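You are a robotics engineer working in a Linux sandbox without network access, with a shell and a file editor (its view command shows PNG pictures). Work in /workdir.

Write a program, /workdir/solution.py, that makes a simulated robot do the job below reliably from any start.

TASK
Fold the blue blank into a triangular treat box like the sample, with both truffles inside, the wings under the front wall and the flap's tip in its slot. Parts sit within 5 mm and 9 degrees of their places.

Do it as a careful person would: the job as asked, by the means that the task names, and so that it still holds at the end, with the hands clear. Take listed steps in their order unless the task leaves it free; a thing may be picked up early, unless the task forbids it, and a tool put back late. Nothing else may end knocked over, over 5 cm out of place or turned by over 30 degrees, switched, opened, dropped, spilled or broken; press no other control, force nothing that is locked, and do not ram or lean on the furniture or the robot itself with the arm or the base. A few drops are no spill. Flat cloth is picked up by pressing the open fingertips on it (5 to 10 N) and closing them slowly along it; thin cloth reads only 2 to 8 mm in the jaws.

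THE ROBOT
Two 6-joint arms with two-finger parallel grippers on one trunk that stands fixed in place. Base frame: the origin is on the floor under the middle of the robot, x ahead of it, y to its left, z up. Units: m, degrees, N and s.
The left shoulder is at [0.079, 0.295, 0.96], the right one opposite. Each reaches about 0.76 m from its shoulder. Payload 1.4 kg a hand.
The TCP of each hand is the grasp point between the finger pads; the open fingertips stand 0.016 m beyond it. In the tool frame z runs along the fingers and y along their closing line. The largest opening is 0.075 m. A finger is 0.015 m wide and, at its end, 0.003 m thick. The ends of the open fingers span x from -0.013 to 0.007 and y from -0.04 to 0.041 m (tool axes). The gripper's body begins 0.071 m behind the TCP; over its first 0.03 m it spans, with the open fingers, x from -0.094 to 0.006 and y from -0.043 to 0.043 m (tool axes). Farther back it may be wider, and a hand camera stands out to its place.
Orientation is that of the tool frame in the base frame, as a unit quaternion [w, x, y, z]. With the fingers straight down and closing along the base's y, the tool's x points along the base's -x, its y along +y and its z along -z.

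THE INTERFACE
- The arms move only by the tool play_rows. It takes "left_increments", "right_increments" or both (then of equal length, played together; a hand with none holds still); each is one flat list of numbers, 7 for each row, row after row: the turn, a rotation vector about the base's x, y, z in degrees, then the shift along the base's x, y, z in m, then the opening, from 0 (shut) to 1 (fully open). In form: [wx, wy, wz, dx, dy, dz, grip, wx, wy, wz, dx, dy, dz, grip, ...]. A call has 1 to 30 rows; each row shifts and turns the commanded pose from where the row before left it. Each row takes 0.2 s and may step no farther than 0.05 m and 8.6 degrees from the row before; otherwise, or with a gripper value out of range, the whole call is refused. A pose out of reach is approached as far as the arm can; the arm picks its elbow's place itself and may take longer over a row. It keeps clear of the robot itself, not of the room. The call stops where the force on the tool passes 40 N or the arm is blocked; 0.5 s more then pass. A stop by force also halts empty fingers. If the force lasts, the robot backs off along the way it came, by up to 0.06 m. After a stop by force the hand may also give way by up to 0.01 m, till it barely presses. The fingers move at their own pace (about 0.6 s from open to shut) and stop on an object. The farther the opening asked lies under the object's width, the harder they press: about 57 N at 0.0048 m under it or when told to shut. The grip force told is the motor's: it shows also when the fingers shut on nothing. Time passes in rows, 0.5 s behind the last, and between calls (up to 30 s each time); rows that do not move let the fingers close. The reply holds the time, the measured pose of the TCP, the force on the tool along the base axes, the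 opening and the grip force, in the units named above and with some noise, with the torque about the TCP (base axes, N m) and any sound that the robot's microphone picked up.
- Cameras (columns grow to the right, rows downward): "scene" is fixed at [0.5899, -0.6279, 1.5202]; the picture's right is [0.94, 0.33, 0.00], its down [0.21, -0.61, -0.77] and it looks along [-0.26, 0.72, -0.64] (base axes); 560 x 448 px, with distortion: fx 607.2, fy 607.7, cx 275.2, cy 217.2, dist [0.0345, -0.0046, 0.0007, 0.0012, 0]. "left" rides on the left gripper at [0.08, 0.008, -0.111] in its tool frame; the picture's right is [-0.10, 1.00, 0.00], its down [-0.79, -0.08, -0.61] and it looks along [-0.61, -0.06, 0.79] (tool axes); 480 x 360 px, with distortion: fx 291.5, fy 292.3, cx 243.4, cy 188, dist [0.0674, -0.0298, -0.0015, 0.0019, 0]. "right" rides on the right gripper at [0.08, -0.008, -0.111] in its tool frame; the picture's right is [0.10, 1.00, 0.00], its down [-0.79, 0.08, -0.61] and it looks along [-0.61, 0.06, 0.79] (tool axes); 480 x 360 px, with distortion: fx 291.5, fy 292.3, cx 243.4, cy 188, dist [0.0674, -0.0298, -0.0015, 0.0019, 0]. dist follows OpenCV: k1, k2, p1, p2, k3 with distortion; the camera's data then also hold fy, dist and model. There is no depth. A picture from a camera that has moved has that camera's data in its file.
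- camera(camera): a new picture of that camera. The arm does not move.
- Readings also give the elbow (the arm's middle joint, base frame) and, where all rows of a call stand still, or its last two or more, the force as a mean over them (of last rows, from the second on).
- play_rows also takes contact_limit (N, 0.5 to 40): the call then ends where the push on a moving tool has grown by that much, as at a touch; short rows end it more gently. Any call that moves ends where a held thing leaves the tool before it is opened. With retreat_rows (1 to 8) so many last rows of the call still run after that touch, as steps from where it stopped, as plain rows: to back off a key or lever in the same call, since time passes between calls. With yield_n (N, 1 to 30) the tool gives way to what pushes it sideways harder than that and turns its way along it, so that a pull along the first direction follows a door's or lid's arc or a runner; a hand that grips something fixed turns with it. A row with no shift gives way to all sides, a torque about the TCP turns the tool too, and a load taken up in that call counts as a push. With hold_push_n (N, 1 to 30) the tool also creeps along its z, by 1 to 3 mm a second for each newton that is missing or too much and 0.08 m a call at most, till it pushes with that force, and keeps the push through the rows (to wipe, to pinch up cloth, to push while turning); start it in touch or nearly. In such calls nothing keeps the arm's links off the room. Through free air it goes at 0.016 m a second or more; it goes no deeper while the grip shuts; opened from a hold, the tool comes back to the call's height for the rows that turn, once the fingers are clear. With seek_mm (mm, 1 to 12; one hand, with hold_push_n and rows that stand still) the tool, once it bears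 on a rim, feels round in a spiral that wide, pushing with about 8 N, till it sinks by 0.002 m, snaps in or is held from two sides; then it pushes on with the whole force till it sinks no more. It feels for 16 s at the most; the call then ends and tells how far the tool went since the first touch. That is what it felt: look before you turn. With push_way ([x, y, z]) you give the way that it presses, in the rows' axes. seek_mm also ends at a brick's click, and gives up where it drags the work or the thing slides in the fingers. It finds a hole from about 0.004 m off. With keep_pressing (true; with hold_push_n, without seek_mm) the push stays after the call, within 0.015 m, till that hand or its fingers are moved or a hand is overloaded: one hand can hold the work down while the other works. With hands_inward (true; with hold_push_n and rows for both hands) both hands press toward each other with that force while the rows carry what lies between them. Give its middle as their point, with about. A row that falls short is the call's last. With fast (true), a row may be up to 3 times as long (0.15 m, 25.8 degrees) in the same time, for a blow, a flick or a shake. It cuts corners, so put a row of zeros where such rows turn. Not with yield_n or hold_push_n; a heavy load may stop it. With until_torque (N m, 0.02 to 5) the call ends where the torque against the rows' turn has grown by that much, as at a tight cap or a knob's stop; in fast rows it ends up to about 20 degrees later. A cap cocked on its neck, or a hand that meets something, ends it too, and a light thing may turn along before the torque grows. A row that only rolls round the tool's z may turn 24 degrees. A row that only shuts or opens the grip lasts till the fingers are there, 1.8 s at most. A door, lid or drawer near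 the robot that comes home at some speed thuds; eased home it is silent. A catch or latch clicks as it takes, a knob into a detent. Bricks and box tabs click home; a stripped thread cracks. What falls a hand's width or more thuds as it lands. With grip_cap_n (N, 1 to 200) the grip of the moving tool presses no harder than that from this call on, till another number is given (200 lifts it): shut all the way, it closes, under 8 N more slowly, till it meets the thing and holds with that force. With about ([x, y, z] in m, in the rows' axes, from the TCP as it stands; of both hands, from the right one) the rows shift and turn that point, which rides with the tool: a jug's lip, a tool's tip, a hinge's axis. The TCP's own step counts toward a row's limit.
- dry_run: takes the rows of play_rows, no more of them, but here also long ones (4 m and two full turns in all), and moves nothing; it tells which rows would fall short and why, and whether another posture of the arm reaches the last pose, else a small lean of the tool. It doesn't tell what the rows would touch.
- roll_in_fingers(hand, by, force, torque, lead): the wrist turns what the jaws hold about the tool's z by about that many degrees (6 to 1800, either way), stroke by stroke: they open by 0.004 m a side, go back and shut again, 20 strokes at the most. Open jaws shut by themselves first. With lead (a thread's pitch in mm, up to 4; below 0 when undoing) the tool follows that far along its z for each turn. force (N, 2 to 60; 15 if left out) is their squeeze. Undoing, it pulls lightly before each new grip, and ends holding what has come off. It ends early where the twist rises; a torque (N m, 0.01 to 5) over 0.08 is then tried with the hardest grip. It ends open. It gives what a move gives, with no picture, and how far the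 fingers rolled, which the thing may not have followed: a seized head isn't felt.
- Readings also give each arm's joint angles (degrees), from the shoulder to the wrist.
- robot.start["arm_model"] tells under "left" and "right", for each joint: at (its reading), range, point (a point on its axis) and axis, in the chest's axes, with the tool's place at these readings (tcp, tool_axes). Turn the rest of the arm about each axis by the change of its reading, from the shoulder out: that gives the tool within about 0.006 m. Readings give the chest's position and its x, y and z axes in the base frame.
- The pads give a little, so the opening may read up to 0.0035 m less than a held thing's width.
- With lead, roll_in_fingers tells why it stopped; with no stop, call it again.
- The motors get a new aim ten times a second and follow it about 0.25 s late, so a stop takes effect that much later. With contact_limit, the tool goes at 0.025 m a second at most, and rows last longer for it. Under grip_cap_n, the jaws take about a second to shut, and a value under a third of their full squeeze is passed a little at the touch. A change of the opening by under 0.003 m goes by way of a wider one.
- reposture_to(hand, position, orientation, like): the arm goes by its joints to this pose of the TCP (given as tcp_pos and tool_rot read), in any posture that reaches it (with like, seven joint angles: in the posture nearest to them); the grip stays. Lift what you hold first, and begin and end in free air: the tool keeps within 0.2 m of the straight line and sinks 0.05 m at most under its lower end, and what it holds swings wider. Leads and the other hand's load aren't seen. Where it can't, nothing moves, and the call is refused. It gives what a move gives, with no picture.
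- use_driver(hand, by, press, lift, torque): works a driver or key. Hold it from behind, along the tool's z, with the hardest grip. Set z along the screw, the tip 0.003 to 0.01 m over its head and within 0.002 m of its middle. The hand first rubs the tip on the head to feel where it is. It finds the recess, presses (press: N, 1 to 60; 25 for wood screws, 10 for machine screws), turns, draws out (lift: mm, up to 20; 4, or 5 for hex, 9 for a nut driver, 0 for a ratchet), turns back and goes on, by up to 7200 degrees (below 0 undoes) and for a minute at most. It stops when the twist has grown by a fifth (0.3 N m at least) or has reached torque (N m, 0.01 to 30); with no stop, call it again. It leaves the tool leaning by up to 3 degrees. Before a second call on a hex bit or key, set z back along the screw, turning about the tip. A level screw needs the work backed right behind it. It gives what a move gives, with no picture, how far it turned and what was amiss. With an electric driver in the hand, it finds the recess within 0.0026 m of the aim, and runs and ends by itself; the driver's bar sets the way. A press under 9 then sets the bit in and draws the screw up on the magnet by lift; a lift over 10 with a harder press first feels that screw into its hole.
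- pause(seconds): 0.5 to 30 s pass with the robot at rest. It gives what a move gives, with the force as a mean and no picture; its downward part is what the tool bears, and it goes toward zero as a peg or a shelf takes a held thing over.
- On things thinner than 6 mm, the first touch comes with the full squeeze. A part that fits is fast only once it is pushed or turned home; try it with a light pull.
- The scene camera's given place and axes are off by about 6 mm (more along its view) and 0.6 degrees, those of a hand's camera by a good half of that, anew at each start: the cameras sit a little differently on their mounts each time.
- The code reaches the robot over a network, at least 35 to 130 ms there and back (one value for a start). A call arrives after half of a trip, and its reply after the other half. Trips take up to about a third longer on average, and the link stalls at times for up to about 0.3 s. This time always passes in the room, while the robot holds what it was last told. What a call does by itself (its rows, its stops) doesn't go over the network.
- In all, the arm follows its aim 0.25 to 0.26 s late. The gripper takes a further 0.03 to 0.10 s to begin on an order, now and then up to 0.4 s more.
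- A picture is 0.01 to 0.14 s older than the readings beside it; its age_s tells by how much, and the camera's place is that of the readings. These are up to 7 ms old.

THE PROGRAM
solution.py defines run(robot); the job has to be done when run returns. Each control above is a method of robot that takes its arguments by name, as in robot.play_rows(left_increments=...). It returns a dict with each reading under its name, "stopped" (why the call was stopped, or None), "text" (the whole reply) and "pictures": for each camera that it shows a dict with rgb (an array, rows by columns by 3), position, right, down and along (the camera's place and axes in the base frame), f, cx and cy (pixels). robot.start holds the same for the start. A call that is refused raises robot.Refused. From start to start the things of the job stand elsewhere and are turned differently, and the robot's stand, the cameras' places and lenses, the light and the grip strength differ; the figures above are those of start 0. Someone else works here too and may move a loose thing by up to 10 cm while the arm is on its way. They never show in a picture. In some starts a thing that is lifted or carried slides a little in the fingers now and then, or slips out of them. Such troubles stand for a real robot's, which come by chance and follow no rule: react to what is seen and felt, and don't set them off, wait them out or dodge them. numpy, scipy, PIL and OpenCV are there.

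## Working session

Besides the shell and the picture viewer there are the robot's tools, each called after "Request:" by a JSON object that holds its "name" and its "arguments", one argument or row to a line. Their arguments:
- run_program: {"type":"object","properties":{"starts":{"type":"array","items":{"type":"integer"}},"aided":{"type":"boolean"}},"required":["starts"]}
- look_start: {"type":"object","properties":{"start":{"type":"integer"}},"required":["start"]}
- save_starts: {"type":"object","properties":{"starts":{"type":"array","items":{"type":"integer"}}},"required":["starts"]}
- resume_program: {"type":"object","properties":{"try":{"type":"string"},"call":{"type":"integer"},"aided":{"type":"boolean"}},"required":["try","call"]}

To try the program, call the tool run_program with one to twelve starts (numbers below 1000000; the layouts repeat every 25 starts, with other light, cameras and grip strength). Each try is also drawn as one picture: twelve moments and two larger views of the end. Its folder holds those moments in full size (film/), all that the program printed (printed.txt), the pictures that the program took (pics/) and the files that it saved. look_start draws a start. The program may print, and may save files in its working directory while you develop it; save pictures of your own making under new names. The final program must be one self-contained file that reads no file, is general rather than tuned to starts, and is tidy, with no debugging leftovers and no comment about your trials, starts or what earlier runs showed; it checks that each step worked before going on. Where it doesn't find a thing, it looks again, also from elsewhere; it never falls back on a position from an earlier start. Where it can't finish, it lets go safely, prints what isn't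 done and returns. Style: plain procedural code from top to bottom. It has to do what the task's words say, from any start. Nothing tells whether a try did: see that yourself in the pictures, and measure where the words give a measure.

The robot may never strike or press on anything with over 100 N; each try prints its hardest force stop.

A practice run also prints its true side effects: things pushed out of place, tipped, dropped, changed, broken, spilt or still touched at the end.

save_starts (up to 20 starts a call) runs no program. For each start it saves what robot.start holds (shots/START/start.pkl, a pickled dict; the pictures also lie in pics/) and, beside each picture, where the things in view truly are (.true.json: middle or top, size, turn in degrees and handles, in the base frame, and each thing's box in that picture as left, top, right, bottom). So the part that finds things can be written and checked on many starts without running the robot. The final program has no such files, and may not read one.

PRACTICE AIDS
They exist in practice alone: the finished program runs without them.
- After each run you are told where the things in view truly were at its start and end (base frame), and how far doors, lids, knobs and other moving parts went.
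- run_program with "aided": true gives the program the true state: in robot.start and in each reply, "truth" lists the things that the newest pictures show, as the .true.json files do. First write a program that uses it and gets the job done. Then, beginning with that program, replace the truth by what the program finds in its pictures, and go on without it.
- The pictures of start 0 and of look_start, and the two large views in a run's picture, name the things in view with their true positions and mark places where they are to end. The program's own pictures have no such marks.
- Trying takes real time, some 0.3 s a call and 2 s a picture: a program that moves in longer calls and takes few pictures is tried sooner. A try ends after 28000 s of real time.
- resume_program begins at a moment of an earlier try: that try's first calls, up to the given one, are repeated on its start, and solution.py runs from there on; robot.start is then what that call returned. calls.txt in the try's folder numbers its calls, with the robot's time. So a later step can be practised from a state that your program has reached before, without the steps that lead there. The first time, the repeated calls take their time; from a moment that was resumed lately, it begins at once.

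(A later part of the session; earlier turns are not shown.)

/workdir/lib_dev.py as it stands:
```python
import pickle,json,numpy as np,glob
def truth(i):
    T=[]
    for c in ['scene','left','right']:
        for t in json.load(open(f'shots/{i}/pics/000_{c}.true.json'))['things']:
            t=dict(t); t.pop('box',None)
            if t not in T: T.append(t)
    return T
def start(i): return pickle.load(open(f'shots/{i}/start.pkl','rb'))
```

Request:
{"name": "run_program", "arguments": {
  "starts": [208,209,210,211,212,213,214,215,216,217]
}}

```text
start 208: the program ran to its end; ended at 1250 s after 691 calls; force stops 0; side effects: none; picture: runs/106_start208/film.png
truly, at the start (base frame, m): blue box blank middle [0.545, 0.135, 0.751], turned 24.0 degrees; gold truffle middle [0.463, -0.103, 0.764], turned -109.0 degrees; gold truffle middle [0.444, -0.158, 0.764], turned -109.0 degrees; finished sample box middle [0.493, 0.429, 0.782], turned -57.0 degrees; ruler middle [0.47, -0.53, 0.751], turned -10.0 degrees; blue box blank tip middle [0.483, 0.278, 0.751], turned to 0.0 degrees (shut 90.0, open 0.0); blue box blank flap middle [0.495, 0.249, 0.751], turned to 0.0 degrees (shut 120.0, open 0.0); blue box blank back middle [0.517, 0.2, 0.751], turned to 0.0 degrees (shut 120.0, open 0.0); truffle dish middle [0.454, -0.13, 0.754], turned -109.0 degrees; kitchen scale tare button middle [0.654, -0.565, 0.769], slid to -0.0 (shut 0.0, open 0.002); long blue card offcut middle [0.661, 0.421, 0.75], its own corners [[0.635, 0.473, 0.75], [0.66, 0.382, 0.75], [0.686, 0.406, 0.75], [0.686, 0.406, 0.75]], 100% lying open
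truly, at the end (base frame, m): finished sample box middle [0.493, 0.429, 0.782], turned -57.0 degrees; ruler middle [0.47, -0.53, 0.751], turned -10.0 degrees; blue box blank left end middle [0.467, 0.161, 0.77], turned to 89.1 degrees (shut 90.0, open 0.0); blue box blank left wing middle [0.469, 0.14, 0.778], turned to 89.3 degrees (shut 90.0, open 0.0); blue box blank back middle [0.52, 0.153, 0.782], turned to 120.5 degrees (shut 120.0, open 0.0); blue box blank flap middle [0.508, 0.129, 0.798], turned to 120.5 degrees (shut 120.0, open 0.0); blue box blank front middle [0.504, 0.122, 0.78], turned to 120.0 degrees (shut 120.0, open 0.0); long blue card offcut middle [0.661, 0.421, 0.75], its own corners [[0.635, 0.473, 0.75], [0.66, 0.382, 0.75], [0.686, 0.406, 0.75], [0.686, 0.406, 0.75]], 100% lying open; truffle dish middle [0.454, -0.13, 0.754], turned -109.0 degrees; blue box blank right end middle [0.557, 0.117, 0.77], turned to 91.8 degrees (shut 90.0, open 0.0); kitchen scale tare button middle [0.654, -0.565, 0.769], slid to -0.0 (shut 0.0, open 0.002); blue card snippet middle [0.686, -0.316, 0.75], turned -125.0 degrees; floral paper triangle middle [0.758, 0.391, 0.75], its own corners [[0.721, 0.405, 0.75], [0.759, 0.351, 0.75], [0.759, 0.351, 0.75], [0.795, 0.417, 0.75]], 100% lying open
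truly, parts that move: blue box blank tip turns from 90 (shut) to 0 (open) degrees: 0 at the start, 0 to 172 on the way, 92.6 at the end; blue box blank flap turns from 120 (shut) to 0 (open) degrees: 0 at the start, -1.3 to 120.5 on the way, 120.5 at the end; blue box blank back turns from 120 (shut) to 0 (open) degrees: 0 at the start, -0.3 to 120.6 on the way, 120.5 at the end; kitchen scale tare button slides from 0 (shut) to 2 (open) mm: -0 at the start, -0 to -0 on the way, -0 at the end; strip of glue dots on the roll turns from 45 (shut) to -60 (open) degrees: -0 at the start, -0 to -0 on the way, -0 at the end; blue box blank left wing turns from 90 (shut) to 0 (open) degrees: 0 at the start, -0.5 to 108.1 on the way, 89.3 at the end; blue box blank left end turns from 90 (shut) to 0 (open) degrees: 0 at the start, 0 to 164.9 on the way, 89.1 at the end; blue box blank right end turns from 90 (shut) to 0 (open) degrees: 0 at the start, 0 to 166.2 on the way, 91.8 at the end
folding the ends: the arm was stopped in row 8 (left hand): the held thing left the tool; the commanded pose is now the measured one
folding the right wing: the fingers missed the right wing
putting the truffles in: the arm was stopped in row 4 (right hand): the held thing left the tool; the commanded pose is now the measured one
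The box is shut with both truffles inside.

start 209: the program ran to its end; ended at 934 s after 508 calls; force stops 0; side effects: none; picture: runs/106_start209/film.png
truly, at the start (base frame, m): blue box blank middle [0.522, 0.008, 0.751], turned 32.0 degrees; gold truffle middle [0.514, -0.209, 0.764], turned -79.0 degrees; gold truffle middle [0.53, -0.276, 0.764], turned -43.0 degrees; truffle dish middle [0.52, -0.237, 0.754], turned -79.0 degrees; finished sample box middle [0.545, 0.324, 0.782], turned -102.0 degrees; blue box blank left wing middle [0.466, -0.058, 0.751], turned to 0.0 degrees (shut 90.0, open 0.0); blue box blank left end middle [0.463, -0.029, 0.751], turned to 0.0 degrees (shut 90.0, open 0.0); blue box blank tip middle [0.44, 0.139, 0.751], turned to 0.0 degrees (shut 90.0, open 0.0); blue box blank flap middle [0.457, 0.113, 0.751], turned to 0.0 degrees (shut 120.0, open 0.0); blue box blank front middle [0.559, -0.051, 0.751], turned to 0.0 degrees (shut 120.0, open 0.0); blue box blank back middle [0.485, 0.068, 0.751], turned to 0.0 degrees (shut 120.0, open 0.0)
truly, at the end (base frame, m): blue box blank middle [0.478, 0.016, 0.751], turned -33.0 degrees; finished sample box middle [0.545, 0.324, 0.782], turned -102.0 degrees; truffle dish middle [0.52, -0.237, 0.754], turned -79.0 degrees; ruler middle [0.52, -0.63, 0.751], turned -10.0 degrees; blue box blank left end middle [0.437, 0.043, 0.77], turned to 92.6 degrees (shut 90.0, open 0.0); blue card snippet middle [0.734, -0.37, 0.75], turned -70.0 degrees; blue card snippet middle [0.736, -0.416, 0.75], turned -125.0 degrees; blue box blank back middle [0.487, 0.03, 0.782], turned to 120.5 degrees (shut 120.0, open 0.0); blue box blank flap middle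 [0.473, 0.008, 0.798], turned to 120.8 degrees (shut 120.0, open 0.0)
truly, parts that move: blue box blank left wing turns from 90 (shut) to 0 (open) degrees: 0 at the start, -9 to 156.8 on the way, 88.5 at the end; blue box blank left end turns from 90 (shut) to 0 (open) degrees: 0 at the start, 0 to 167.4 on the way, 92.6 at the end; blue box blank tip turns from 90 (shut) to 0 (open) degrees: 0 at the start, 0 to 172 on the way, 92.6 at the end; blue box blank flap turns from 120 (shut) to 0 (open) degrees: 0 at the start, -4.3 to 120.8 on the way, 120.8 at the end; blue box blank front turns from 120 (shut) to 0 (open) degrees: 0 at the start, 0 to 120.4 on the way, 120.4 at the end; blue box blank back turns from 120 (shut) to 0 (open) degrees: 0 at the start, 0 to 120.6 on the way, 120.5 at the end; strip of glue dots on the roll turns from 45 (shut) to -60 (open) degrees: -0 at the start, -0 to -0 on the way, -0 at the end; blue box blank right wing turns from 90 (shut) to 0 (open) degrees: 0 at the start, -4.4 to 151.6 on the way, 89.2 at the end
folding the ends: the arm was stopped in row 8 (left hand): the arm was blocked (hand on something outside); the commanded pose is now the measured one
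The box is shut with both truffles inside.

start 210: the program ran to its end; ended at 794 s after 426 calls; force stops 0; side effects: none; picture: runs/106_start210/film.png
truly, at the start (base frame, m): blue box blank middle [0.473, 0.157, 0.751], turned 18.0 degrees; gold truffle middle [0.514, -0.052, 0.764], turned -90.0 degrees; gold truffle middle [0.505, -0.096, 0.764], turned 93.0 degrees; blue box blank left end middle [0.407, 0.136, 0.751], turned to 0.0 degrees (shut 90.0, open 0.0); ruler middle [0.47, -0.48, 0.751], turned -10.0 degrees; blue box blank left wing middle [0.403, 0.106, 0.751], turned to 0.0 degrees (shut 90.0, open 0.0); blue box blank back middle [0.451, 0.225, 0.751], turned to 0.0 degrees (shut 120.0, open 0.0); blue box blank flap middle [0.434, 0.275, 0.751], turned to 0.0 degrees (shut 120.0, open 0.0); blue box blank tip middle [0.424, 0.305, 0.751], turned to 0.0 degrees (shut 90.0, open 0.0); blue box blank front middle [0.495, 0.091, 0.751], turned to 0.0 degrees (shut 120.0, open 0.0); blue box blank right end middle [0.539, 0.179, 0.751], turned to 0.0 degrees (shut 90.0, open 0.0); blue box blank right wing middle [0.559, 0.158, 0.751], turned to 0.0 degrees (shut 90.0, open 0.0); truffle dish middle [0.513, -0.081, 0.754], turned -90.0 degrees
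truly, at the end (base frame, m): blue box blank middle [0.443, 0.152, 0.751], turned -17.0 degrees; ruler middle [0.47, -0.48, 0.751], turned -10.0 degrees; blue box blank left end middle [0.396, 0.166, 0.77], turned to 92.7 degrees (shut 90.0, open 0.0); finished sample box middle [0.57, 0.494, 0.782], turned -118.0 degrees; blue box blank back middle [0.448, 0.168, 0.782], turned to 120.5 degrees (shut 120.0, open 0.0); blue box blank flap middle [0.44, 0.143, 0.798], turned to 120.8 degrees (shut 120.0, open 0.0); blue box blank front middle [0.438, 0.135, 0.78], turned to 120.4 degrees (shut 120.0, open 0.0); blue box blank right end middle [0.491, 0.138, 0.77], turned to 91.3 degrees (shut 90.0, open 0.0); kitchen scale tare button middle [0.654, -0.515, 0.769], slid to -0.0 (shut 0.0, open 0.002); blue card snippet middle [0.686, -0.266, 0.75], turned -125.0 degrees; truffle dish middle [0.513, -0.081, 0.754], turned -90.0 degrees; blue card snippet middle [0.684, -0.22, 0.75], turned -70.0 degrees; kitchen scale middle [0.74, -0.46, 0.759], turned -90.0 degrees
truly, parts that move: blue box blank left end turns from 90 (shut) to 0 (open) degrees: 0 at the start, 0 to 167.1 on the way, 92.7 at the end; blue box blank left wing turns from 90 (shut) to 0 (open) degrees: 0 at the start, -7.1 to 152 on the way, 88.4 at the end; blue box blank back turns from 120 (shut) to 0 (open) degrees: 0 at the start, 0 to 120.6 on the way, 120.5 at the end; blue box blank flap turns from 120 (shut) to 0 (open) degrees: 0 at the start, -11.8 to 120.8 on the way, 120.8 at the end; blue box blank tip turns from 90 (shut) to 0 (open) degrees: 0 at the start, 0 to 172 on the way, 97.7 at the end; blue box blank front turns from 120 (shut) to 0 (open) degrees: 0 at the start, 0 to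 120.4 on the way, 120.4 at the end; blue box blank right end turns from 90 (shut) to 0 (open) degrees: 0 at the start, 0 to 166.6 on the way, 91.3 at the end; blue box blank right wing turns from 90 (shut) to 0 (open) degrees: 0 at the start, -4.8 to 151.8 on the way, 89.2 at the end
The box is shut with both truffles inside.

start 211: the program ran to its end; ended at 849 s after 475 calls; force stops 0; side effects: none; picture: runs/106_start211/film.png
truly, at the start (base frame, m): blue box blank middle [0.51, 0.149, 0.751], turned 18.0 degrees; gold truffle middle [0.486, -0.022, 0.764], turned -22.0 degrees; gold truffle middle [0.437, -0.085, 0.764], turned -115.0 degrees; ruler middle [0.47, -0.48, 0.751], turned -10.0 degrees; finished sample box middle [0.523, 0.483, 0.782], turned -105.0 degrees; blue box blank tip middle [0.462, 0.297, 0.751], turned to 0.0 degrees (shut 90.0, open 0.0); blue box blank flap middle [0.472, 0.267, 0.751], turned to 0.0 degrees (shut 120.0, open 0.0); blue box blank back middle [0.488, 0.217, 0.751], turned to 0.0 degrees (shut 120.0, open 0.0)
truly, at the end (base frame, m): blue box blank middle [0.492, 0.155, 0.751], turned -28.0 degrees; ruler middle [0.47, -0.48, 0.751], turned -10.0 degrees; finished sample box middle [0.523, 0.483, 0.782], turned -105.0 degrees; blue box blank left end middle [0.449, 0.179, 0.77], turned to 91.5 degrees (shut 90.0, open 0.0); blue box blank back middle [0.5, 0.17, 0.782], turned to 120.5 degrees (shut 120.0, open 0.0); blue box blank flap middle [0.488, 0.146, 0.798], turned to 120.6 degrees (shut 120.0, open 0.0); blue box blank front middle [0.484, 0.139, 0.78], turned to 120.2 degrees (shut 120.0, open 0.0); kitchen scale tare button middle [0.654, -0.515, 0.769],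 slid to -0.0 (shut 0.0, open 0.002); blue box blank right end middle [0.536, 0.132, 0.77], turned to 91.1 degrees (shut 90.0, open 0.0); truffle dish middle [0.449, -0.059, 0.754], turned -115.0 degrees; kitchen scale middle [0.74, -0.46, 0.759], turned -90.0 degrees
truly, parts that move: blue box blank tip turns from 90 (shut) to 0 (open) degrees: 0 at the start, 0 to 172 on the way, 97.1 at the end; blue box blank flap turns from 120 (shut) to 0 (open) degrees: 0 at the start, -0.5 to 120.6 on the way, 120.6 at the end; blue box blank back turns from 120 (shut) to 0 (open) degrees: 0 at the start, 0 to 120.6 on the way, 120.5 at the end; strip of glue dots on the roll turns from 45 (shut) to -60 (open) degrees: -0 at the start, -0 to -0 on the way, -0 at the end; kitchen scale tare button slides from 0 (shut) to 2 (open) mm: -0 at the start, -0 to -0 on the way, -0 at the end; blue box blank left end turns from 90 (shut) to 0 (open) degrees: 0 at the start, 0 to 167.3 on the way, 91.5 at the end; blue box blank right end turns from 90 (shut) to 0 (open) degrees: 0 at the start, 0 to 167.3 on the way, 91.1 at the end; blue box blank left wing turns from 90 (shut) to 0 (open) degrees: 0 at the start, -8.9 to 155 on the way, 88.5 at the end
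The box is shut with both truffles inside.

start 212: the program ran to its end; ended at 1279 s after 644 calls; force stops 2, the hardest at 40 N; side effects: none; picture: runs/106_start212/film.png
truly, at the start (base frame, m): blue box blank middle [0.557, 0.214, 0.751], turned 14.0 degrees; gold truffle middle [0.557, -0.045, 0.764], turned -100.0 degrees; gold truffle middle [0.53, -0.094, 0.764], turned -56.0 degrees; blue box blank left wing middle [0.483, 0.169, 0.751], turned to 0.0 degrees (shut 90.0, open 0.0); blue box blank left end middle [0.49, 0.198, 0.751], turned to 0.0 degrees (shut 90.0, open 0.0); blue box blank back middle [0.54, 0.283, 0.751], turned to 0.0 degrees (shut 120.0, open 0.0); blue box blank front middle [0.573, 0.147, 0.751], turned to 0.0 degrees (shut 120.0, open 0.0); blue box blank flap middle [0.528, 0.335, 0.751], turned to 0.0 degrees (shut 120.0, open 0.0); ruler middle [0.52, -0.48, 0.751], turned -10.0 degrees; blue box blank tip middle [0.52, 0.365, 0.751], turned to 0.0 degrees (shut 90.0, open 0.0); blue box blank right end middle [0.624, 0.231, 0.751], turned to 0.0 degrees (shut 90.0, open 0.0); blue box blank right wing middle [0.643, 0.208, 0.751], turned to 0.0 degrees (shut 90.0, open 0.0); truffle dish middle [0.552, -0.074, 0.754], turned -100.0 degrees; finished sample box middle [0.6, 0.492, 0.782], turned -80.0 degrees
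truly, at the end (base frame, m): blue box blank middle [0.462, 0.199, 0.751], turned -14.0 degrees; gold truffle middle [0.458, 0.216, 0.761], turned -128.0 degrees; gold truffle middle [0.519, 0.02, 0.76], turned 96.0 degrees; blue box blank tip middle [0.474, 0.248, 0.861], turned to 98.3 degrees (shut 90.0, open 0.0); blue box blank flap middle [0.476, 0.255, 0.836], turned to 26.3 degrees (shut 120.0, open 0.0); ruler middle [0.52, -0.48, 0.751], turned -10.0 degrees; blue box blank back middle [0.473, 0.245, 0.785], turned to 70.5 degrees (shut 120.0, open 0.0); blue box blank left end middle [0.414, 0.211, 0.77], turned to 91.8 degrees (shut 90.0, open 0.0); blue box blank left wing middle [0.42, 0.191, 0.778], turned to 82.5 degrees (shut 90.0, open 0.0); finished sample box middle [0.6, 0.492, 0.782], turned -80.0 degrees; blue box blank right wing middle [0.495, 0.172, 0.778], turned to 80.7 degrees (shut 90.0, open 0.0); blue box blank right end middle [0.51, 0.188, 0.77], turned to 91.3 degrees (shut 90.0, open 0.0); blue box blank front middle [0.448, 0.145, 0.777], turned to 50.9 degrees (shut 120.0, open 0.0); kitchen scale tare button middle [0.704, -0.515, 0.769], slid to -0.0 (shut 0.0, open 0.002); long blue card offcut middle [0.711, 0.471, 0.75], its own corners [[0.685, 0.523, 0.75], [0.71, 0.432, 0.75], [0.736, 0.456, 0.75], [0.736, 0.456, 0.75]], 100% lying open; truffle dish middle [0.552, -0.074, 0.754], turned -100.0 degrees
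truly, parts that move: blue box blank left wing turns from 90 (shut) to 0 (open) degrees: 0 at the start, -7.9 to 156.2 on the way, 82.5 at the end; blue box blank left end turns from 90 (shut) to 0 (open) degrees: 0 at the start, 0 to 167.3 on the way, 91.8 at the end; blue box blank back turns from 120 (shut) to 0 (open) degrees: 0 at the start, 0 to 120.6 on the way, 70.5 at the end; blue box blank front turns from 120 (shut) to 0 (open) degrees: 0 at the start, 0 to 89.2 on the way, 50.9 at the end; blue box blank flap turns from 120 (shut) to 0 (open) degrees: 0 at the start, -9.1 to 49.3 on the way, 26.3 at the end; blue box blank tip turns from 90 (shut) to 0 (open) degrees: 0 at the start, 0 to 172 on the way, 98.3 at the end; blue box blank right end turns from 90 (shut) to 0 (open) degrees: 0 at the start, 0 to 165.7 on the way, 91.3 at the end; blue box blank right wing turns from 90 (shut) to 0 (open) degrees: 0 at the start, -1.1 to 151 on the way, 80.7 at the end
folding the ends: the arm was stopped in row 9 (left hand): the force on the tool passed its limit at 40 N (the readings are from after the stop); the commanded pose is now the measured one
folding the ends: the arm was stopped in row 13 (left hand): the force on the tool passed its limit at 40 N (the readings are from after the stop); the commanded pose is now the measured one
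raising the back: the fingers did not get around the right end
putting the truffles in: the arm was stopped in row 13 (right hand): the held thing left the tool; the commanded pose is now the measured one
shutting the box: the blank is not where it was
shutting the box: the blank is not where it was
shutting the box: the blank is not where it was
shutting the box: the blank is not where it was
shutting the box: the blank is not where it was
shutting the box: the blank is not where it was
shutting the box: the blank is not where it was
The box is not shut, and 2 of 2 truffles are inside. Stopped while shutting the box: it did not work in 8 tries.

start 213: the program ran to its end; ended at 826 s after 457 calls; force stops 1, the hardest at 40 N; side effects: none; picture: runs/106_start213/film.png
truly, at the start (base frame, m): blue box blank middle [0.461, 0.222, 0.751], turned 30.0 degrees; gold truffle middle [0.485, 0.013, 0.764], turned -92.0 degrees; gold truffle middle [0.483, -0.045, 0.764], turned -92.0 degrees; ruler middle [0.47, -0.43, 0.751], turned -10.0 degrees; finished sample box middle [0.53, 0.526, 0.782], turned -82.0 degrees; blue box blank tip middle [0.384, 0.357, 0.751], turned to 0.0 degrees (shut 90.0, open 0.0); blue box blank flap middle [0.4, 0.33, 0.751], turned to 0.0 degrees (shut 120.0, open 0.0); blue box blank back middle [0.426, 0.284, 0.751], turned to 0.0 degrees (shut 120.0, open 0.0); kitchen scale tare button middle [0.654, -0.465, 0.769], slid to -0.0 (shut 0.0, open 0.002); long blue card offcut middle [0.661, 0.521, 0.75], its own corners [[0.635, 0.573, 0.75], [0.66, 0.483, 0.75], [0.686, 0.506, 0.75], [0.686, 0.506, 0.75]], 100% lying open
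truly, at the end (base frame, m): blue box blank middle [0.446, 0.196, 0.751], turned -28.0 degrees; ruler middle [0.47, -0.43, 0.751], turned -10.0 degrees; blue box blank left end middle [0.403, 0.219, 0.77], turned to 93.8 degrees (shut 90.0, open 0.0); blue box blank back middle [0.454, 0.21, 0.782], turned to 120.5 degrees (shut 120.0, open 0.0); blue box blank flap middle [0.442, 0.187, 0.798], turned to 120.3 degrees (shut 120.0, open 0.0); finished sample box middle [0.53, 0.526, 0.782], turned -82.0 degrees; blue box blank front middle [0.438, 0.18, 0.78], turned to 119.8 degrees (shut 120.0, open 0.0); blue box blank right end middle [0.491, 0.173, 0.77], turned to 90.1 degrees (shut 90.0, open 0.0); kitchen scale tare button middle [0.654, -0.465, 0.769], slid to -0.0 (shut 0.0, open 0.002); kitchen scale middle [0.74, -0.41, 0.759], turned -90.0 degrees
truly, parts that move: blue box blank tip turns from 90 (shut) to 0 (open) degrees: 0 at the start, 0 to 172 on the way, 96.5 at the end; blue box blank flap turns from 120 (shut) to 0 (open) degrees: 0 at the start, -11.5 to 120.3 on the way, 120.3 at the end; blue box blank back turns from 120 (shut) to 0 (open) degrees: 0 at the start, 0 to 120.6 on the way, 120.5 at the end; kitchen scale tare button slides from 0 (shut) to 2 (open) mm: -0 at the start, -0 to -0 on the way, -0 at the end; strip of glue dots on the roll turns from 45 (shut) to -60 (open) degrees: -0 at the start, -0 to -0 on the way, -0 at the end; blue box blank right end turns from 90 (shut) to 0 (open) degrees: 0 at the start, 0 to 166 on the way, 90.1 at the end; blue box blank left end turns from 90 (shut) to 0 (open) degrees: 0 at the start, 0 to 166.2 on the way, 93.8 at the end; blue box blank right wing turns from 90 (shut) to 0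 (open) degrees: 0 at the start, -2.4 to 147.4 on the way, 88.7 at the end
folding the ends: the arm was stopped in row 13 (left hand): the force on the tool passed its limit at 40 N (the readings are from after the stop); the commanded pose is now the measured one
The box is shut with both truffles inside.

start 214: the program ran to its end; ended at 861 s after 475 calls; force stops 0; side effects: none; picture: runs/106_start214/film.png
truly, at the start (base frame, m): blue box blank middle [0.488, 0.209, 0.751], turned 36.0 degrees; gold truffle middle [0.467, 0.011, 0.764], turned -106.0 degrees; gold truffle middle [0.451, -0.045, 0.764], turned -106.0 degrees; blue box blank left end middle [0.432, 0.168, 0.751], turned to 0.0 degrees (shut 90.0, open 0.0); blue box blank back middle [0.446, 0.266, 0.751], turned to 0.0 degrees (shut 120.0, open 0.0); blue box blank flap middle [0.415, 0.309, 0.751], turned to 0.0 degrees (shut 120.0, open 0.0); blue box blank left wing middle [0.437, 0.139, 0.751], turned to 0.0 degrees (shut 90.0, open 0.0); blue box blank tip middle [0.397, 0.334, 0.751], turned to 0.0 degrees (shut 90.0, open 0.0); ruler middle [0.42, -0.43, 0.751], turned -10.0 degrees; blue box blank front middle [0.529, 0.153, 0.751], turned to 0.0 degrees (shut 120.0, open 0.0); blue box blank right end middle [0.544, 0.25, 0.751], turned to 0.0 degrees (shut 90.0, open 0.0); blue box blank right wing middle [0.57, 0.236, 0.751], turned to 0.0 degrees (shut 90.0, open 0.0); truffle dish middle [0.459, -0.017, 0.754], turned -106.0 degrees; kitchen scale tare button middle [0.604, -0.465, 0.769], slid to -0.0 (shut 0.0, open 0.002); base of the mint box middle [0.673, 0.243, 0.774], turned to -0.0 degrees (shut 0.0, open 19.0); right side of the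 mint box middle [0.677, 0.208, 0.766], turned to 0.0 degrees (shut 0.0, open 19.0)
truly, at the end (base frame, m): ruler middle [0.42, -0.43, 0.751], turned -10.0 degrees; finished sample box middle [0.443, 0.552, 0.782], turned -94.0 degrees; blue box blank left end middle [0.422, 0.203, 0.77], turned to 91.8 degrees (shut 90.0, open 0.0); blue box blank back middle [0.473, 0.194, 0.782], turned to 120.4 degrees (shut 120.0, open 0.0); blue box blank flap middle [0.46, 0.17, 0.798], turned to 120.8 degrees (shut 120.0, open 0.0); blue box blank front middle [0.457, 0.163, 0.78], turned to 120.4 degrees (shut 120.0, open 0.0); kitchen scale tare button middle [0.604, -0.465, 0.769], slid to -0.0 (shut 0.0, open 0.002); blue box blank right end middle [0.509, 0.156, 0.77], turned to 91.8 degrees (shut 90.0, open 0.0); kitchen scale middle [0.69, -0.41, 0.759], turned -90.0 degrees; taped front base flap of the blue box middle [0.699, 0.311, 0.77], turned to 0.1 degrees (shut 90.0, open 0.0); back base flap of the blue box middle [0.699, 0.344, 0.754], turned to -0.1 degrees (shut 90.0, open 0.0); left base tab of the blue box middle [0.725, 0.35, 0.767], turned to 90.2 degrees (shut 90.0, open 0.0); right side of the mint box middle [0.677, 0.208, 0.766], turned to 0.0 degrees (shut 0.0, open 19.0); right base tab of the blue box middle [0.725, 0.304, 0.774], turned to 90.0 degrees (shut 90.0, open 0.0); front of the mint box middle [0.696, 0.221, 0.78], turned to -0.0 degrees (shut 0.0, open 19.0); lid flap of the mint box middle [0.709, 0.216, 0.77], turned to -0.0 degrees (shut 0.0, open 130.0)
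truly, parts that move: blue box blank left end turns from 90 (shut) to 0 (open) degrees: 0 at the start, 0 to 165.9 on the way, 91.8 at the end; blue box blank back turns from 120 (shut) to 0 (open) degrees: 0 at the start, 0 to 120.6 on the way, 120.4 at the end; blue box blank flap turns from 120 (shut) to 0 (open) degrees: 0 at the start, -5.2 to 120.9 on the way, 120.8 at the end; blue box blank left wing turns from 90 (shut) to 0 (open) degrees: 0 at the start, -2.1 to 156 on the way, 88.9 at the end; blue box blank tip turns from 90 (shut) to 0 (open) degrees: 0 at the start, 0 to 172 on the way, 97.2 at the end; blue box blank front turns from 120 (shut) to 0 (open) degrees: 0 at the start, 0 to 120.5 on the way, 120.4 at the end; blue box blank right end turns from 90 (shut) to 0 (open) degrees: 0 at the start, 0 to 166.5 on the way, 91.8 at the end; blue box blank right wing turns from 90 (shut) to 0 (open) degrees: 0 at the start, -4.6 to 156.1 on the way, 88.9 at the end
The box is shut with both truffles inside.

start 215: the program ran to its end; ended at 879 s after 469 calls; force stops 0; side effects: none; picture: runs/106_start215/film.png
truly, at the start (base frame, m): blue box blank middle [0.554, 0.16, 0.751], turned 37.0 degrees; gold truffle middle [0.533, -0.103, 0.764], turned -104.0 degrees; gold truffle middle [0.52, -0.16, 0.764], turned -104.0 degrees; blue box blank tip middle [0.459, 0.284, 0.751], turned to 0.0 degrees (shut 90.0, open 0.0); ruler middle [0.52, -0.53, 0.751], turned -10.0 degrees; blue box blank flap middle [0.478, 0.259, 0.751], turned to 0.0 degrees (shut 120.0, open 0.0); finished sample box middle [0.586, 0.443, 0.782], turned -67.0 degrees; blue box blank back middle [0.51, 0.217, 0.751], turned to 0.0 degrees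 (shut 120.0, open 0.0)
truly, at the end (base frame, m): blue box blank middle [0.51, 0.158, 0.751], turned -24.0 degrees; finished sample box middle [0.586, 0.443, 0.782], turned -67.0 degrees; ruler middle [0.52, -0.53, 0.751], turned -10.0 degrees; blue box blank left end middle [0.465, 0.179, 0.77], turned to 91.6 degrees (shut 90.0, open 0.0); blue box blank back middle [0.516, 0.173, 0.782], turned to 120.6 degrees (shut 120.0, open 0.0); blue box blank flap middle [0.505, 0.149, 0.798], turned to 120.2 degrees (shut 120.0, open 0.0); blue box blank front middle [0.502, 0.142, 0.78], turned to 119.6 degrees (shut 120.0, open 0.0); blue box blank right end middle [0.554, 0.138, 0.77], turned to 93.6 degrees (shut 90.0, open 0.0); truffle dish middle [0.526, -0.131, 0.754], turned -104.0 degrees; long blue card offcut middle [0.711, 0.421, 0.75], its own corners [[0.685, 0.473, 0.75], [0.71, 0.382, 0.75], [0.736, 0.406, 0.75], [0.736, 0.406, 0.75]], 100% lying open; kitchen scale tare button middle [0.704, -0.565, 0.769], slid to -0.0 (shut 0.0, open 0.002)
truly, parts that move: blue box blank tip turns from 90 (shut) to 0 (open) degrees: 0 at the start, 0 to 172 on the way, 97.6 at the end; blue box blank flap turns from 120 (shut) to 0 (open) degrees: 0 at the start, -4.7 to 120.2 on the way, 120.2 at the end; blue box blank back turns from 120 (shut) to 0 (open) degrees: 0 at the start, 0 to 120.6 on the way, 120.6 at the end; kitchen scale tare button slides from 0 (shut) to 2 (open) mm: -0 at the start, -0 to -0 on the way, -0 at the end; strip of glue dots on the roll turns from 45 (shut) to -60 (open) degrees: -0 at the start, -0 to -0 on the way, -0 at the end; blue box blank right end turns from 90 (shut) to 0 (open) degrees: 0 at the start, 0 to 166.8 on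 the way, 93.6 at the end; blue box blank left end turns from 90 (shut) to 0 (open) degrees: 0 at the start, 0 to 167.2 on the way, 91.6 at the end; blue box blank right wing turns from 90 (shut) to 0 (open) degrees: 0 at the start, -5.9 to 153.9 on the way, 86.9 at the end
The box is shut with both truffles inside.

start 216: the program ran to its end; ended at 833 s after 463 calls; force stops 0; side effects: none; picture: runs/106_start216/film.png
truly, at the start (base frame, m): blue box blank middle [0.501, 0.081, 0.751], turned 1.0 degrees; gold truffle middle [0.47, -0.118, 0.764], turned 166.0 degrees; gold truffle middle [0.445, -0.159, 0.764], turned -98.0 degrees; finished sample box middle [0.511, 0.407, 0.782], turned -74.0 degrees; ruler middle [0.47, -0.58, 0.751], turned -10.0 degrees; blue box blank tip middle [0.498, 0.237, 0.751], turned to 0.0 degrees (shut 90.0, open 0.0); blue box blank flap middle [0.499, 0.205, 0.751], turned to 0.0 degrees (shut 120.0, open 0.0); blue box blank back middle [0.5, 0.152, 0.751], turned to 0.0 degrees (shut 120.0, open 0.0); long blue card offcut middle [0.661, 0.371, 0.75], its own corners [[0.635, 0.423, 0.75], [0.66, 0.332, 0.75], [0.686, 0.356, 0.75], [0.686, 0.356, 0.75]], 100% lying open; blue box blank left end middle [0.431, 0.081, 0.751], turned to 0.0 degrees (shut 90.0, open 0.0)
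truly, at the end (base frame, m): blue box blank middle [0.478, 0.082, 0.751], turned -36.0 degrees; finished sample box middle [0.511, 0.407, 0.782], turned -74.0 degrees; ruler middle [0.47, -0.58, 0.751], turned -10.0 degrees; blue box blank left end middle [0.439, 0.112, 0.77], turned to 93.1 degrees (shut 90.0, open 0.0); blue box blank back middle [0.488, 0.096, 0.782], turned to 120.5 degrees (shut 120.0, open 0.0); truffle dish middle [0.451, -0.131, 0.754], turned -99.0 degrees; blue box blank flap middle [0.472, 0.074, 0.798], turned to 120.7 degrees (shut 120.0, open 0.0); blue box blank front middle [0.467, 0.068, 0.78], turned to 120.3 degrees (shut 120.0, open 0.0); kitchen scale tare button middle [0.654, -0.615, 0.769], slid to -0.0 (shut 0.0, open 0.002); blue box blank right end middle [0.518, 0.053, 0.77], turned to 91.8 degrees (shut 90.0, open 0.0)
truly, parts that move: blue box blank tip turns from 90 (shut) to 0 (open) degrees: 0 at the start, 0 to 172 on the way, 92.3 at the end; blue box blank flap turns from 120 (shut) to 0 (open) degrees: 0 at the start, -5.3 to 120.7 on the way, 120.7 at the end; blue box blank back turns from 120 (shut) to 0 (open) degrees: 0 at the start, 0 to 120.6 on the way, 120.5 at the end; blue box blank left end turns from 90 (shut) to 0 (open) degrees: 0 at the start, 0 to 166.9 on the way, 93.1 at the end; strip of glue dots on the roll turns from 45 (shut) to -60 (open) degrees: -0 at the start, -0 to -0 on the way, -0 at the end; blue box blank front turns from 120 (shut) to 0 (open) degrees: 0 at the start, 0 to 120.4 on the way, 120.3 at the end; kitchen scale tare button slides from 0 (shut) to 2 (open) mm: -0 at the start, -0 to -0 on the way, -0 at the end; blue box blank left wing turns from 90 (shut) to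 0 (open) degrees: 0 at the start, -5.9 to 135.7 on the way, 87.9 at the end
The box is shut with both truffles inside.

start 217: the program ran to its end; ended at 753 s after 410 calls; force stops 0; side effects: none; picture: runs/106_start217/film.png
truly, at the start (base frame, m): blue box blank middle [0.421, 0.11, 0.751], turned 6.0 degrees; gold truffle middle [0.416, -0.143, 0.764], turned -86.0 degrees; gold truffle middle [0.423, -0.214, 0.764], turned -85.0 degrees; blue box blank left end middle [0.352, 0.104, 0.751], turned to 0.0 degrees (shut 90.0, open 0.0); blue box blank left wing middle [0.342, 0.076, 0.751], turned to 0.0 degrees (shut 90.0, open 0.0); truffle dish middle [0.42, -0.185, 0.754], turned -85.0 degrees; blue box blank back middle [0.414, 0.181, 0.751], turned to 0.0 degrees (shut 120.0, open 0.0); blue box blank front middle [0.428, 0.042, 0.751], turned to 0.0 degrees (shut 120.0, open 0.0); blue box blank flap middle [0.408, 0.234, 0.751], turned to 0.0 degrees (shut 120.0, open 0.0); blue box blank right end middle [0.49, 0.118, 0.751], turned to 0.0 degrees (shut 90.0, open 0.0); blue box blank tip middle [0.405, 0.265, 0.751], turned to 0.0 degrees (shut 90.0, open 0.0); blue box blank right wing middle [0.506, 0.093, 0.751], turned to 0.0 degrees (shut 90.0, open 0.0); finished sample box middle [0.474, 0.365, 0.782], turned -92.0 degrees; base of the mint box middle [0.673, 0.093, 0.774], turned to -0.0 degrees (shut 0.0, open 19.0); front of the mint box middle [0.696, 0.071, 0.78], turned to -0.0 degrees (shut 0.0, open 19.0); taped front base flap of the blue box middle [0.699, 0.161, 0.77], turned to 0.1 degrees (shut 90.0, open 0.0)
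truly, at the end (base frame, m): blue box blank middle [0.434, 0.102, 0.751], turned -28.0 degrees; finished sample box middle [0.474, 0.365, 0.782], turned -92.0 degrees; ruler middle [0.42, -0.58, 0.751], turned -10.0 degrees; truffle dish middle [0.42, -0.185, 0.754], turned -85.0 degrees; blue box blank left end middle [0.391, 0.126, 0.77], turned to 91.5 degrees (shut 90.0, open 0.0); blue box blank back middle [0.442, 0.117, 0.782], turned to 120.5 degrees (shut 120.0, open 0.0); blue box blank flap middle [0.429, 0.093, 0.798], turned to 120.7 degrees (shut 120.0, open 0.0); blue box blank front middle [0.426, 0.086, 0.78], turned to 120.3 degrees (shut 120.0, open 0.0); kitchen scale tare button middle [0.604, -0.615, 0.769], slid to -0.0 (shut 0.0, open 0.002); blue box blank right end middle [0.478, 0.079, 0.77], turned to 92.6 degrees (shut 90.0, open 0.0); kitchen scale middle [0.69, -0.56, 0.759], turned -90.0 degrees
truly, parts that move: blue box blank left end turns from 90 (shut) to 0 (open) degrees: 0 at the start, 0 to 166.3 on the way, 91.5 at the end; blue box blank left wing turns from 90 (shut) to 0 (open) degrees: 0 at the start, -4.3 to 155.7 on the way, 88.8 at the end; blue box blank back turns from 120 (shut) to 0 (open) degrees: 0 at the start, 0 to 120.6 on the way, 120.5 at the end; blue box blank front turns from 120 (shut) to 0 (open) degrees: 0 at the start, 0 to 120.4 on the way, 120.3 at the end; blue box blank flap turns from 120 (shut) to 0 (open) degrees: 0 at the start, -7 to 120.7 on the way, 120.7 at the end; blue box blank right end turns from 90 (shut) to 0 (open) degrees: 0 at the start, 0 to 167.5 on the way, 92.6 at the end; blue box blank tip turns from 90 (shut) to 0 (open) degrees: 0 at the start, 0 to 172 on the way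, 96.5 at the end; blue box blank right wing turns from 90 (shut) to 0 (open) degrees: 0 at the start, -9.4 to 152.7 on the way, 88.2 at the end
The box is shut with both truffles inside.
```

View /workdir/runs/106_start212/film.png

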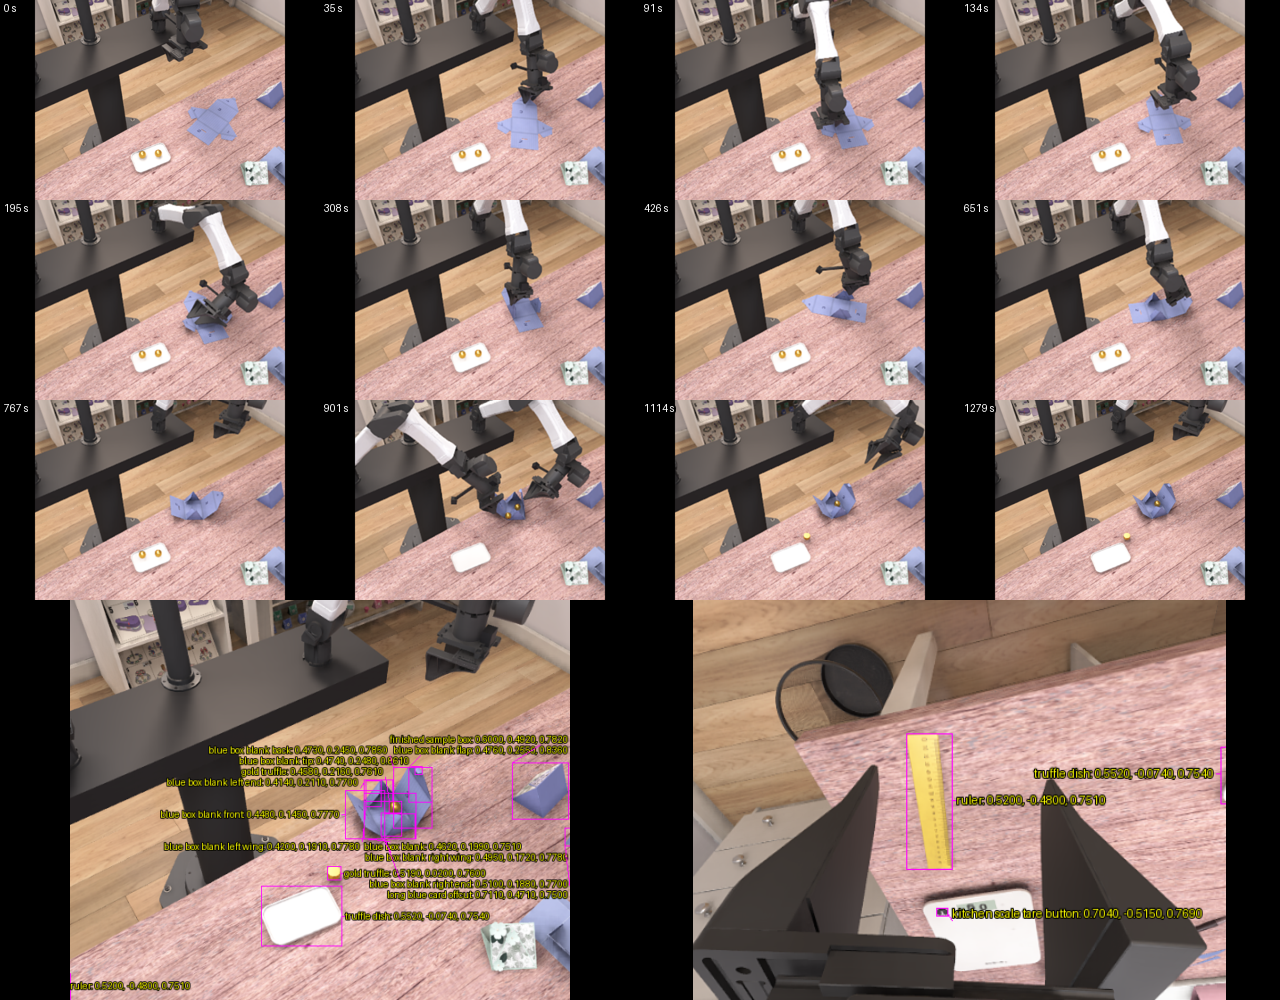

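```bash
cd /workdir && ls runs/106_start212 runs/106_start212/pics | tail -75 | tr '\n' ' '; echo; grep -n "camera" runs/106_start212/calls.txt | tail -70 | cut -c1-60 | tr '\n' ';'; cat pic.py; cat rp.py
```

```text
510_right.png 512_right.json 512_right.png 518_right.json 518_right.png 529_right.json 529_right.png 533_left.json 533_left.png 536_right.json 536_right.png 540_right.json 540_right.png 543_left.json 543_left.png 565_left.json 565_left.png 568_right.json 568_right.png 573_right.json 573_right.png 576_left.json 576_left.png 584_left.json 584_left.png 587_right.json 587_right.png 592_right.json 592_right.png 595_left.json 595_left.png 603_left.json 603_left.png 606_right.json 606_right.png 610_right.json 610_right.png 614_left.json 614_left.png 622_left.json 622_left.png 625_right.json 625_right.png 629_right.json 629_right.png 632_left.json 632_left.png 641_left.json 641_left.png 644_right.json 644_right.png 648_right.json 648_right.png 651_left.json 651_left.png 659_left.json 659_left.png 663_right.json 663_right.png 667_right.json 667_right.png 670_left.json 670_left.png 678_left.json 678_left.png 681_right.json 681_right.png 685_right.json 685_right.png 689_left.json 689_left.png 697_left.json 697_left.png 700_right.json 700_right.png 
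317:317 568.2 s camera;319:319 573.3 s camera;321:321 577.8 s camera;331:331 593.2 s camera;333:333 597.5 s camera;335:335 601.4 s camera;341:341 607.9 s camera;353:353 627.4 s camera;354:354 628.1 s camera;356:356 630.7 s camera;358:358 633.1 s camera;369:369 651.0 s camera;370:370 651.4 s camera;372:372 653.5 s camera;378:378 659.9 s camera;390:390 677.7 s camera;391:391 678.2 s camera;393:393 681.4 s camera;395:395 687.2 s camera;404:404 705.1 s camera;406:406 710.1 s camera;409:409 719.3 s camera;411:411 722.0 s camera;413:413 725.3 s camera;415:415 727.9 s camera;422:422 740.8 s camera;430:430 763.2 s camera;433:433 771.6 s camera;435:435 774.5 s camera;440:440 779.9 s camera;447:447 793.1 s camera;457:457 809.3 s camera;459:459 812.6 s camera;461:461 815.5 s camera;467:467 822.0 s camera;478:478 846.0 s camera;481:481 857.0 s camera;484:484 866.5 s camera;488:488 880.7 s camera;491:491 888.3 s camera;512:512 929.3 s camera;515:515 941.1 s camera;519:519 954.1 s camera;522:522 960.9 s camera;530:530 978.1 s camera;533:533 988.2 s camera;537:537 1001.0 s camera;540:540 1007.8 s camera;548:548 1024.7 s camera;551:551 1034.8 s camera;555:555 1047.7 s camera;558:558 1054.7 s camera;566:566 1072.1 s camera;569:569 1082.3 s camera;573:573 1095.0 s camera;576:576 1102.0 s camera;584:584 1119.4 s camera;587:587 1129.5 s camera;591:591 1142.3 s camera;594:594 1149.2 s camera;602:602 1166.6 s camera;605:605 1176.8 s camera;609:609 1189.7 s camera;612:612 1196.4 s camera;620:620 1213.7 s camera;623:623 1223.6 s camera;627:627 1236.2 s camera;630:630 1242.9 s camera;638:638 1260.2 s camera;641:641 1270.2 s camera;import sys,glob,cv2,numpy as np
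# pic.py run cols scale call...
run=sorted(glob.glob('runs/'+sys.argv[1]+'*'))[-1]
f=[x for x in sorted(glob.glob(run+'/pics/*.png'),key=lambda x:int(x.split('/')[-1].split('_')[0])) if '/000_' not in x]
calls=[int(l.split()[0]) for l in open(run+'/calls.txt') if l.strip().endswith('camera')]
m=dict(zip(calls[::-1],f[::-1]))
cols=int(sys.argv[2]); sc=float(sys.argv[3]); W,H=int(480*sc),int(360*sc); ims=[]
for c in map(int,sys.argv[4:]):
    im=cv2.resize(cv2.imread(m[c]),(W,H),interpolation=cv2.INTER_CUBIC if sc>1 else cv2.INTER_AREA)
    cv2.putText(im,str(c),(3,14),0,0.5,(0,255,255),1); ims.append(im)
while len(ims)%cols: ims.append(ims[0]*0)
cv2.imwrite('a.png',np.vstack([np.hstack(ims[i:i+cols]) for i in range(0,len(ims),cols)]))
"""offline replay helpers for pictures of a final-build run"""
import runpy,glob,json,cv2,numpy as np,subprocess,sys
from lib_dev import start
src=''.join(open('/workdir/p2/%s.py'%n).read()+'\n' for n in 'a_geom b_vis c_ctl d_fold d_shut d_fill e_job z_dev'.split())
G={}; exec(compile(src,'dev','exec'),G); S=G['state']; G['print']=print
globals().update({k:v for k,v in G.items() if k not in('__builtins__','print','run')})
def pics(run):
    run=sorted(glob.glob('/workdir/runs/'+run+'*'))[-1]
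    f=[x for x in sorted(glob.glob(run+'/pics/*.png'),key=lambda x:int(x.split('/')[-1].split('_')[0])) if '/000_' not in x]
    calls=[int(l.split()[0]) for l in open(run+'/calls.txt') if l.strip().endswith('camera')]
    return dict(zip(calls[::-1],f[::-1]))
def load(f):
    p=json.load(open(f[:-3]+'json')); p['rgb']=cv2.imread(f)[...,::-1].copy(); return p
class R:
    def __init__(s,i): s.start=start(i)
    def camera(s,camera): return {'pictures':{camera:s.pic}}
def setup(i):
    r=R(i); S.clear(); G['_set_up'](r); return r
def see(r,f,width=75):
    h='left' if 'left' in f else 'right'; r.pic=load(f); a=S[h]
    pose=camera_pose(r.pic)@inv(a['mount_read'])
    q=np.radians([heading(h,pose[:3,3])[0],40,70,70,90,0])
    for p in between(forward(a,q),pose,100,15): q=inverse(a,p,q)
    a['q']=a['aim']=a['command']=q; a['width']=width; S.pop('fits',None)
    ok=G['_look'](h); fits=S.pop('fits',[]); f=([f for f in fits if f['x'] is S['estimate']] or fits or [None])[-1]
    return h,ok,f
```

```bash
cd /workdir && python3 pic.py 106_start212 4 0.9 440 447 457 459 461 467 478 481 484 488 491 512 515 519 522 530; sed -n '440,514p' runs/106_start212/calls.txt | awk '{printf "%s:%s:%s ", $1,$2,substr($4,1,4)}'
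```

```text
440:779.9:came 441:781.7:play 442:782.9:play 443:784.0:play 444:787.4:play 445:789.2:play 446:793.0:play 447:793.1:came 448:795.4:play 449:796.6:play 450:797.7:play 451:798.9:play 452:800.1:play 453:801.7:play 454:803.6:play 455:805.2:play 456:809.3:play 457:809.3:came 458:812.5:play 459:812.6:came 460:815.4:play 461:815.5:came 462:817.3:play 463:818.5:play 464:819.6:play 465:820.8:play 466:822.0:play 467:822.0:came 468:823.8:play 469:825.0:play 470:828.4:play 471:830.2:play 472:834.4:play 473:837.5:play 474:838.7:play 475:840.3:play 476:841.9:play 477:846.0:play 478:846.0:came 479:854.1:play 480:856.9:play 481:857.0:came 482:860.9:play 483:866.4:play 484:866.5:came 485:873.5:play 486:875.1:play 487:880.6:play 488:880.7:came 489:884.8:play 490:888.2:play 491:888.3:came 492:890.7:play 493:891.8:play 494:893.0:play 495:894.6:play 496:895.8:play 497:897.0:play 498:898.8:play 499:900.8:play 500:902.6:play 501:904.4:play 502:906.3:play 503:910.1:play 504:913.5:play 505:914.9:play 506:916.2:play 507:917.6:play 508:919.2:play 509:920.6:play 510:926.4:play 511:929.2:play 512:929.3:came 513:935.6:play 514:941.1:play 
```

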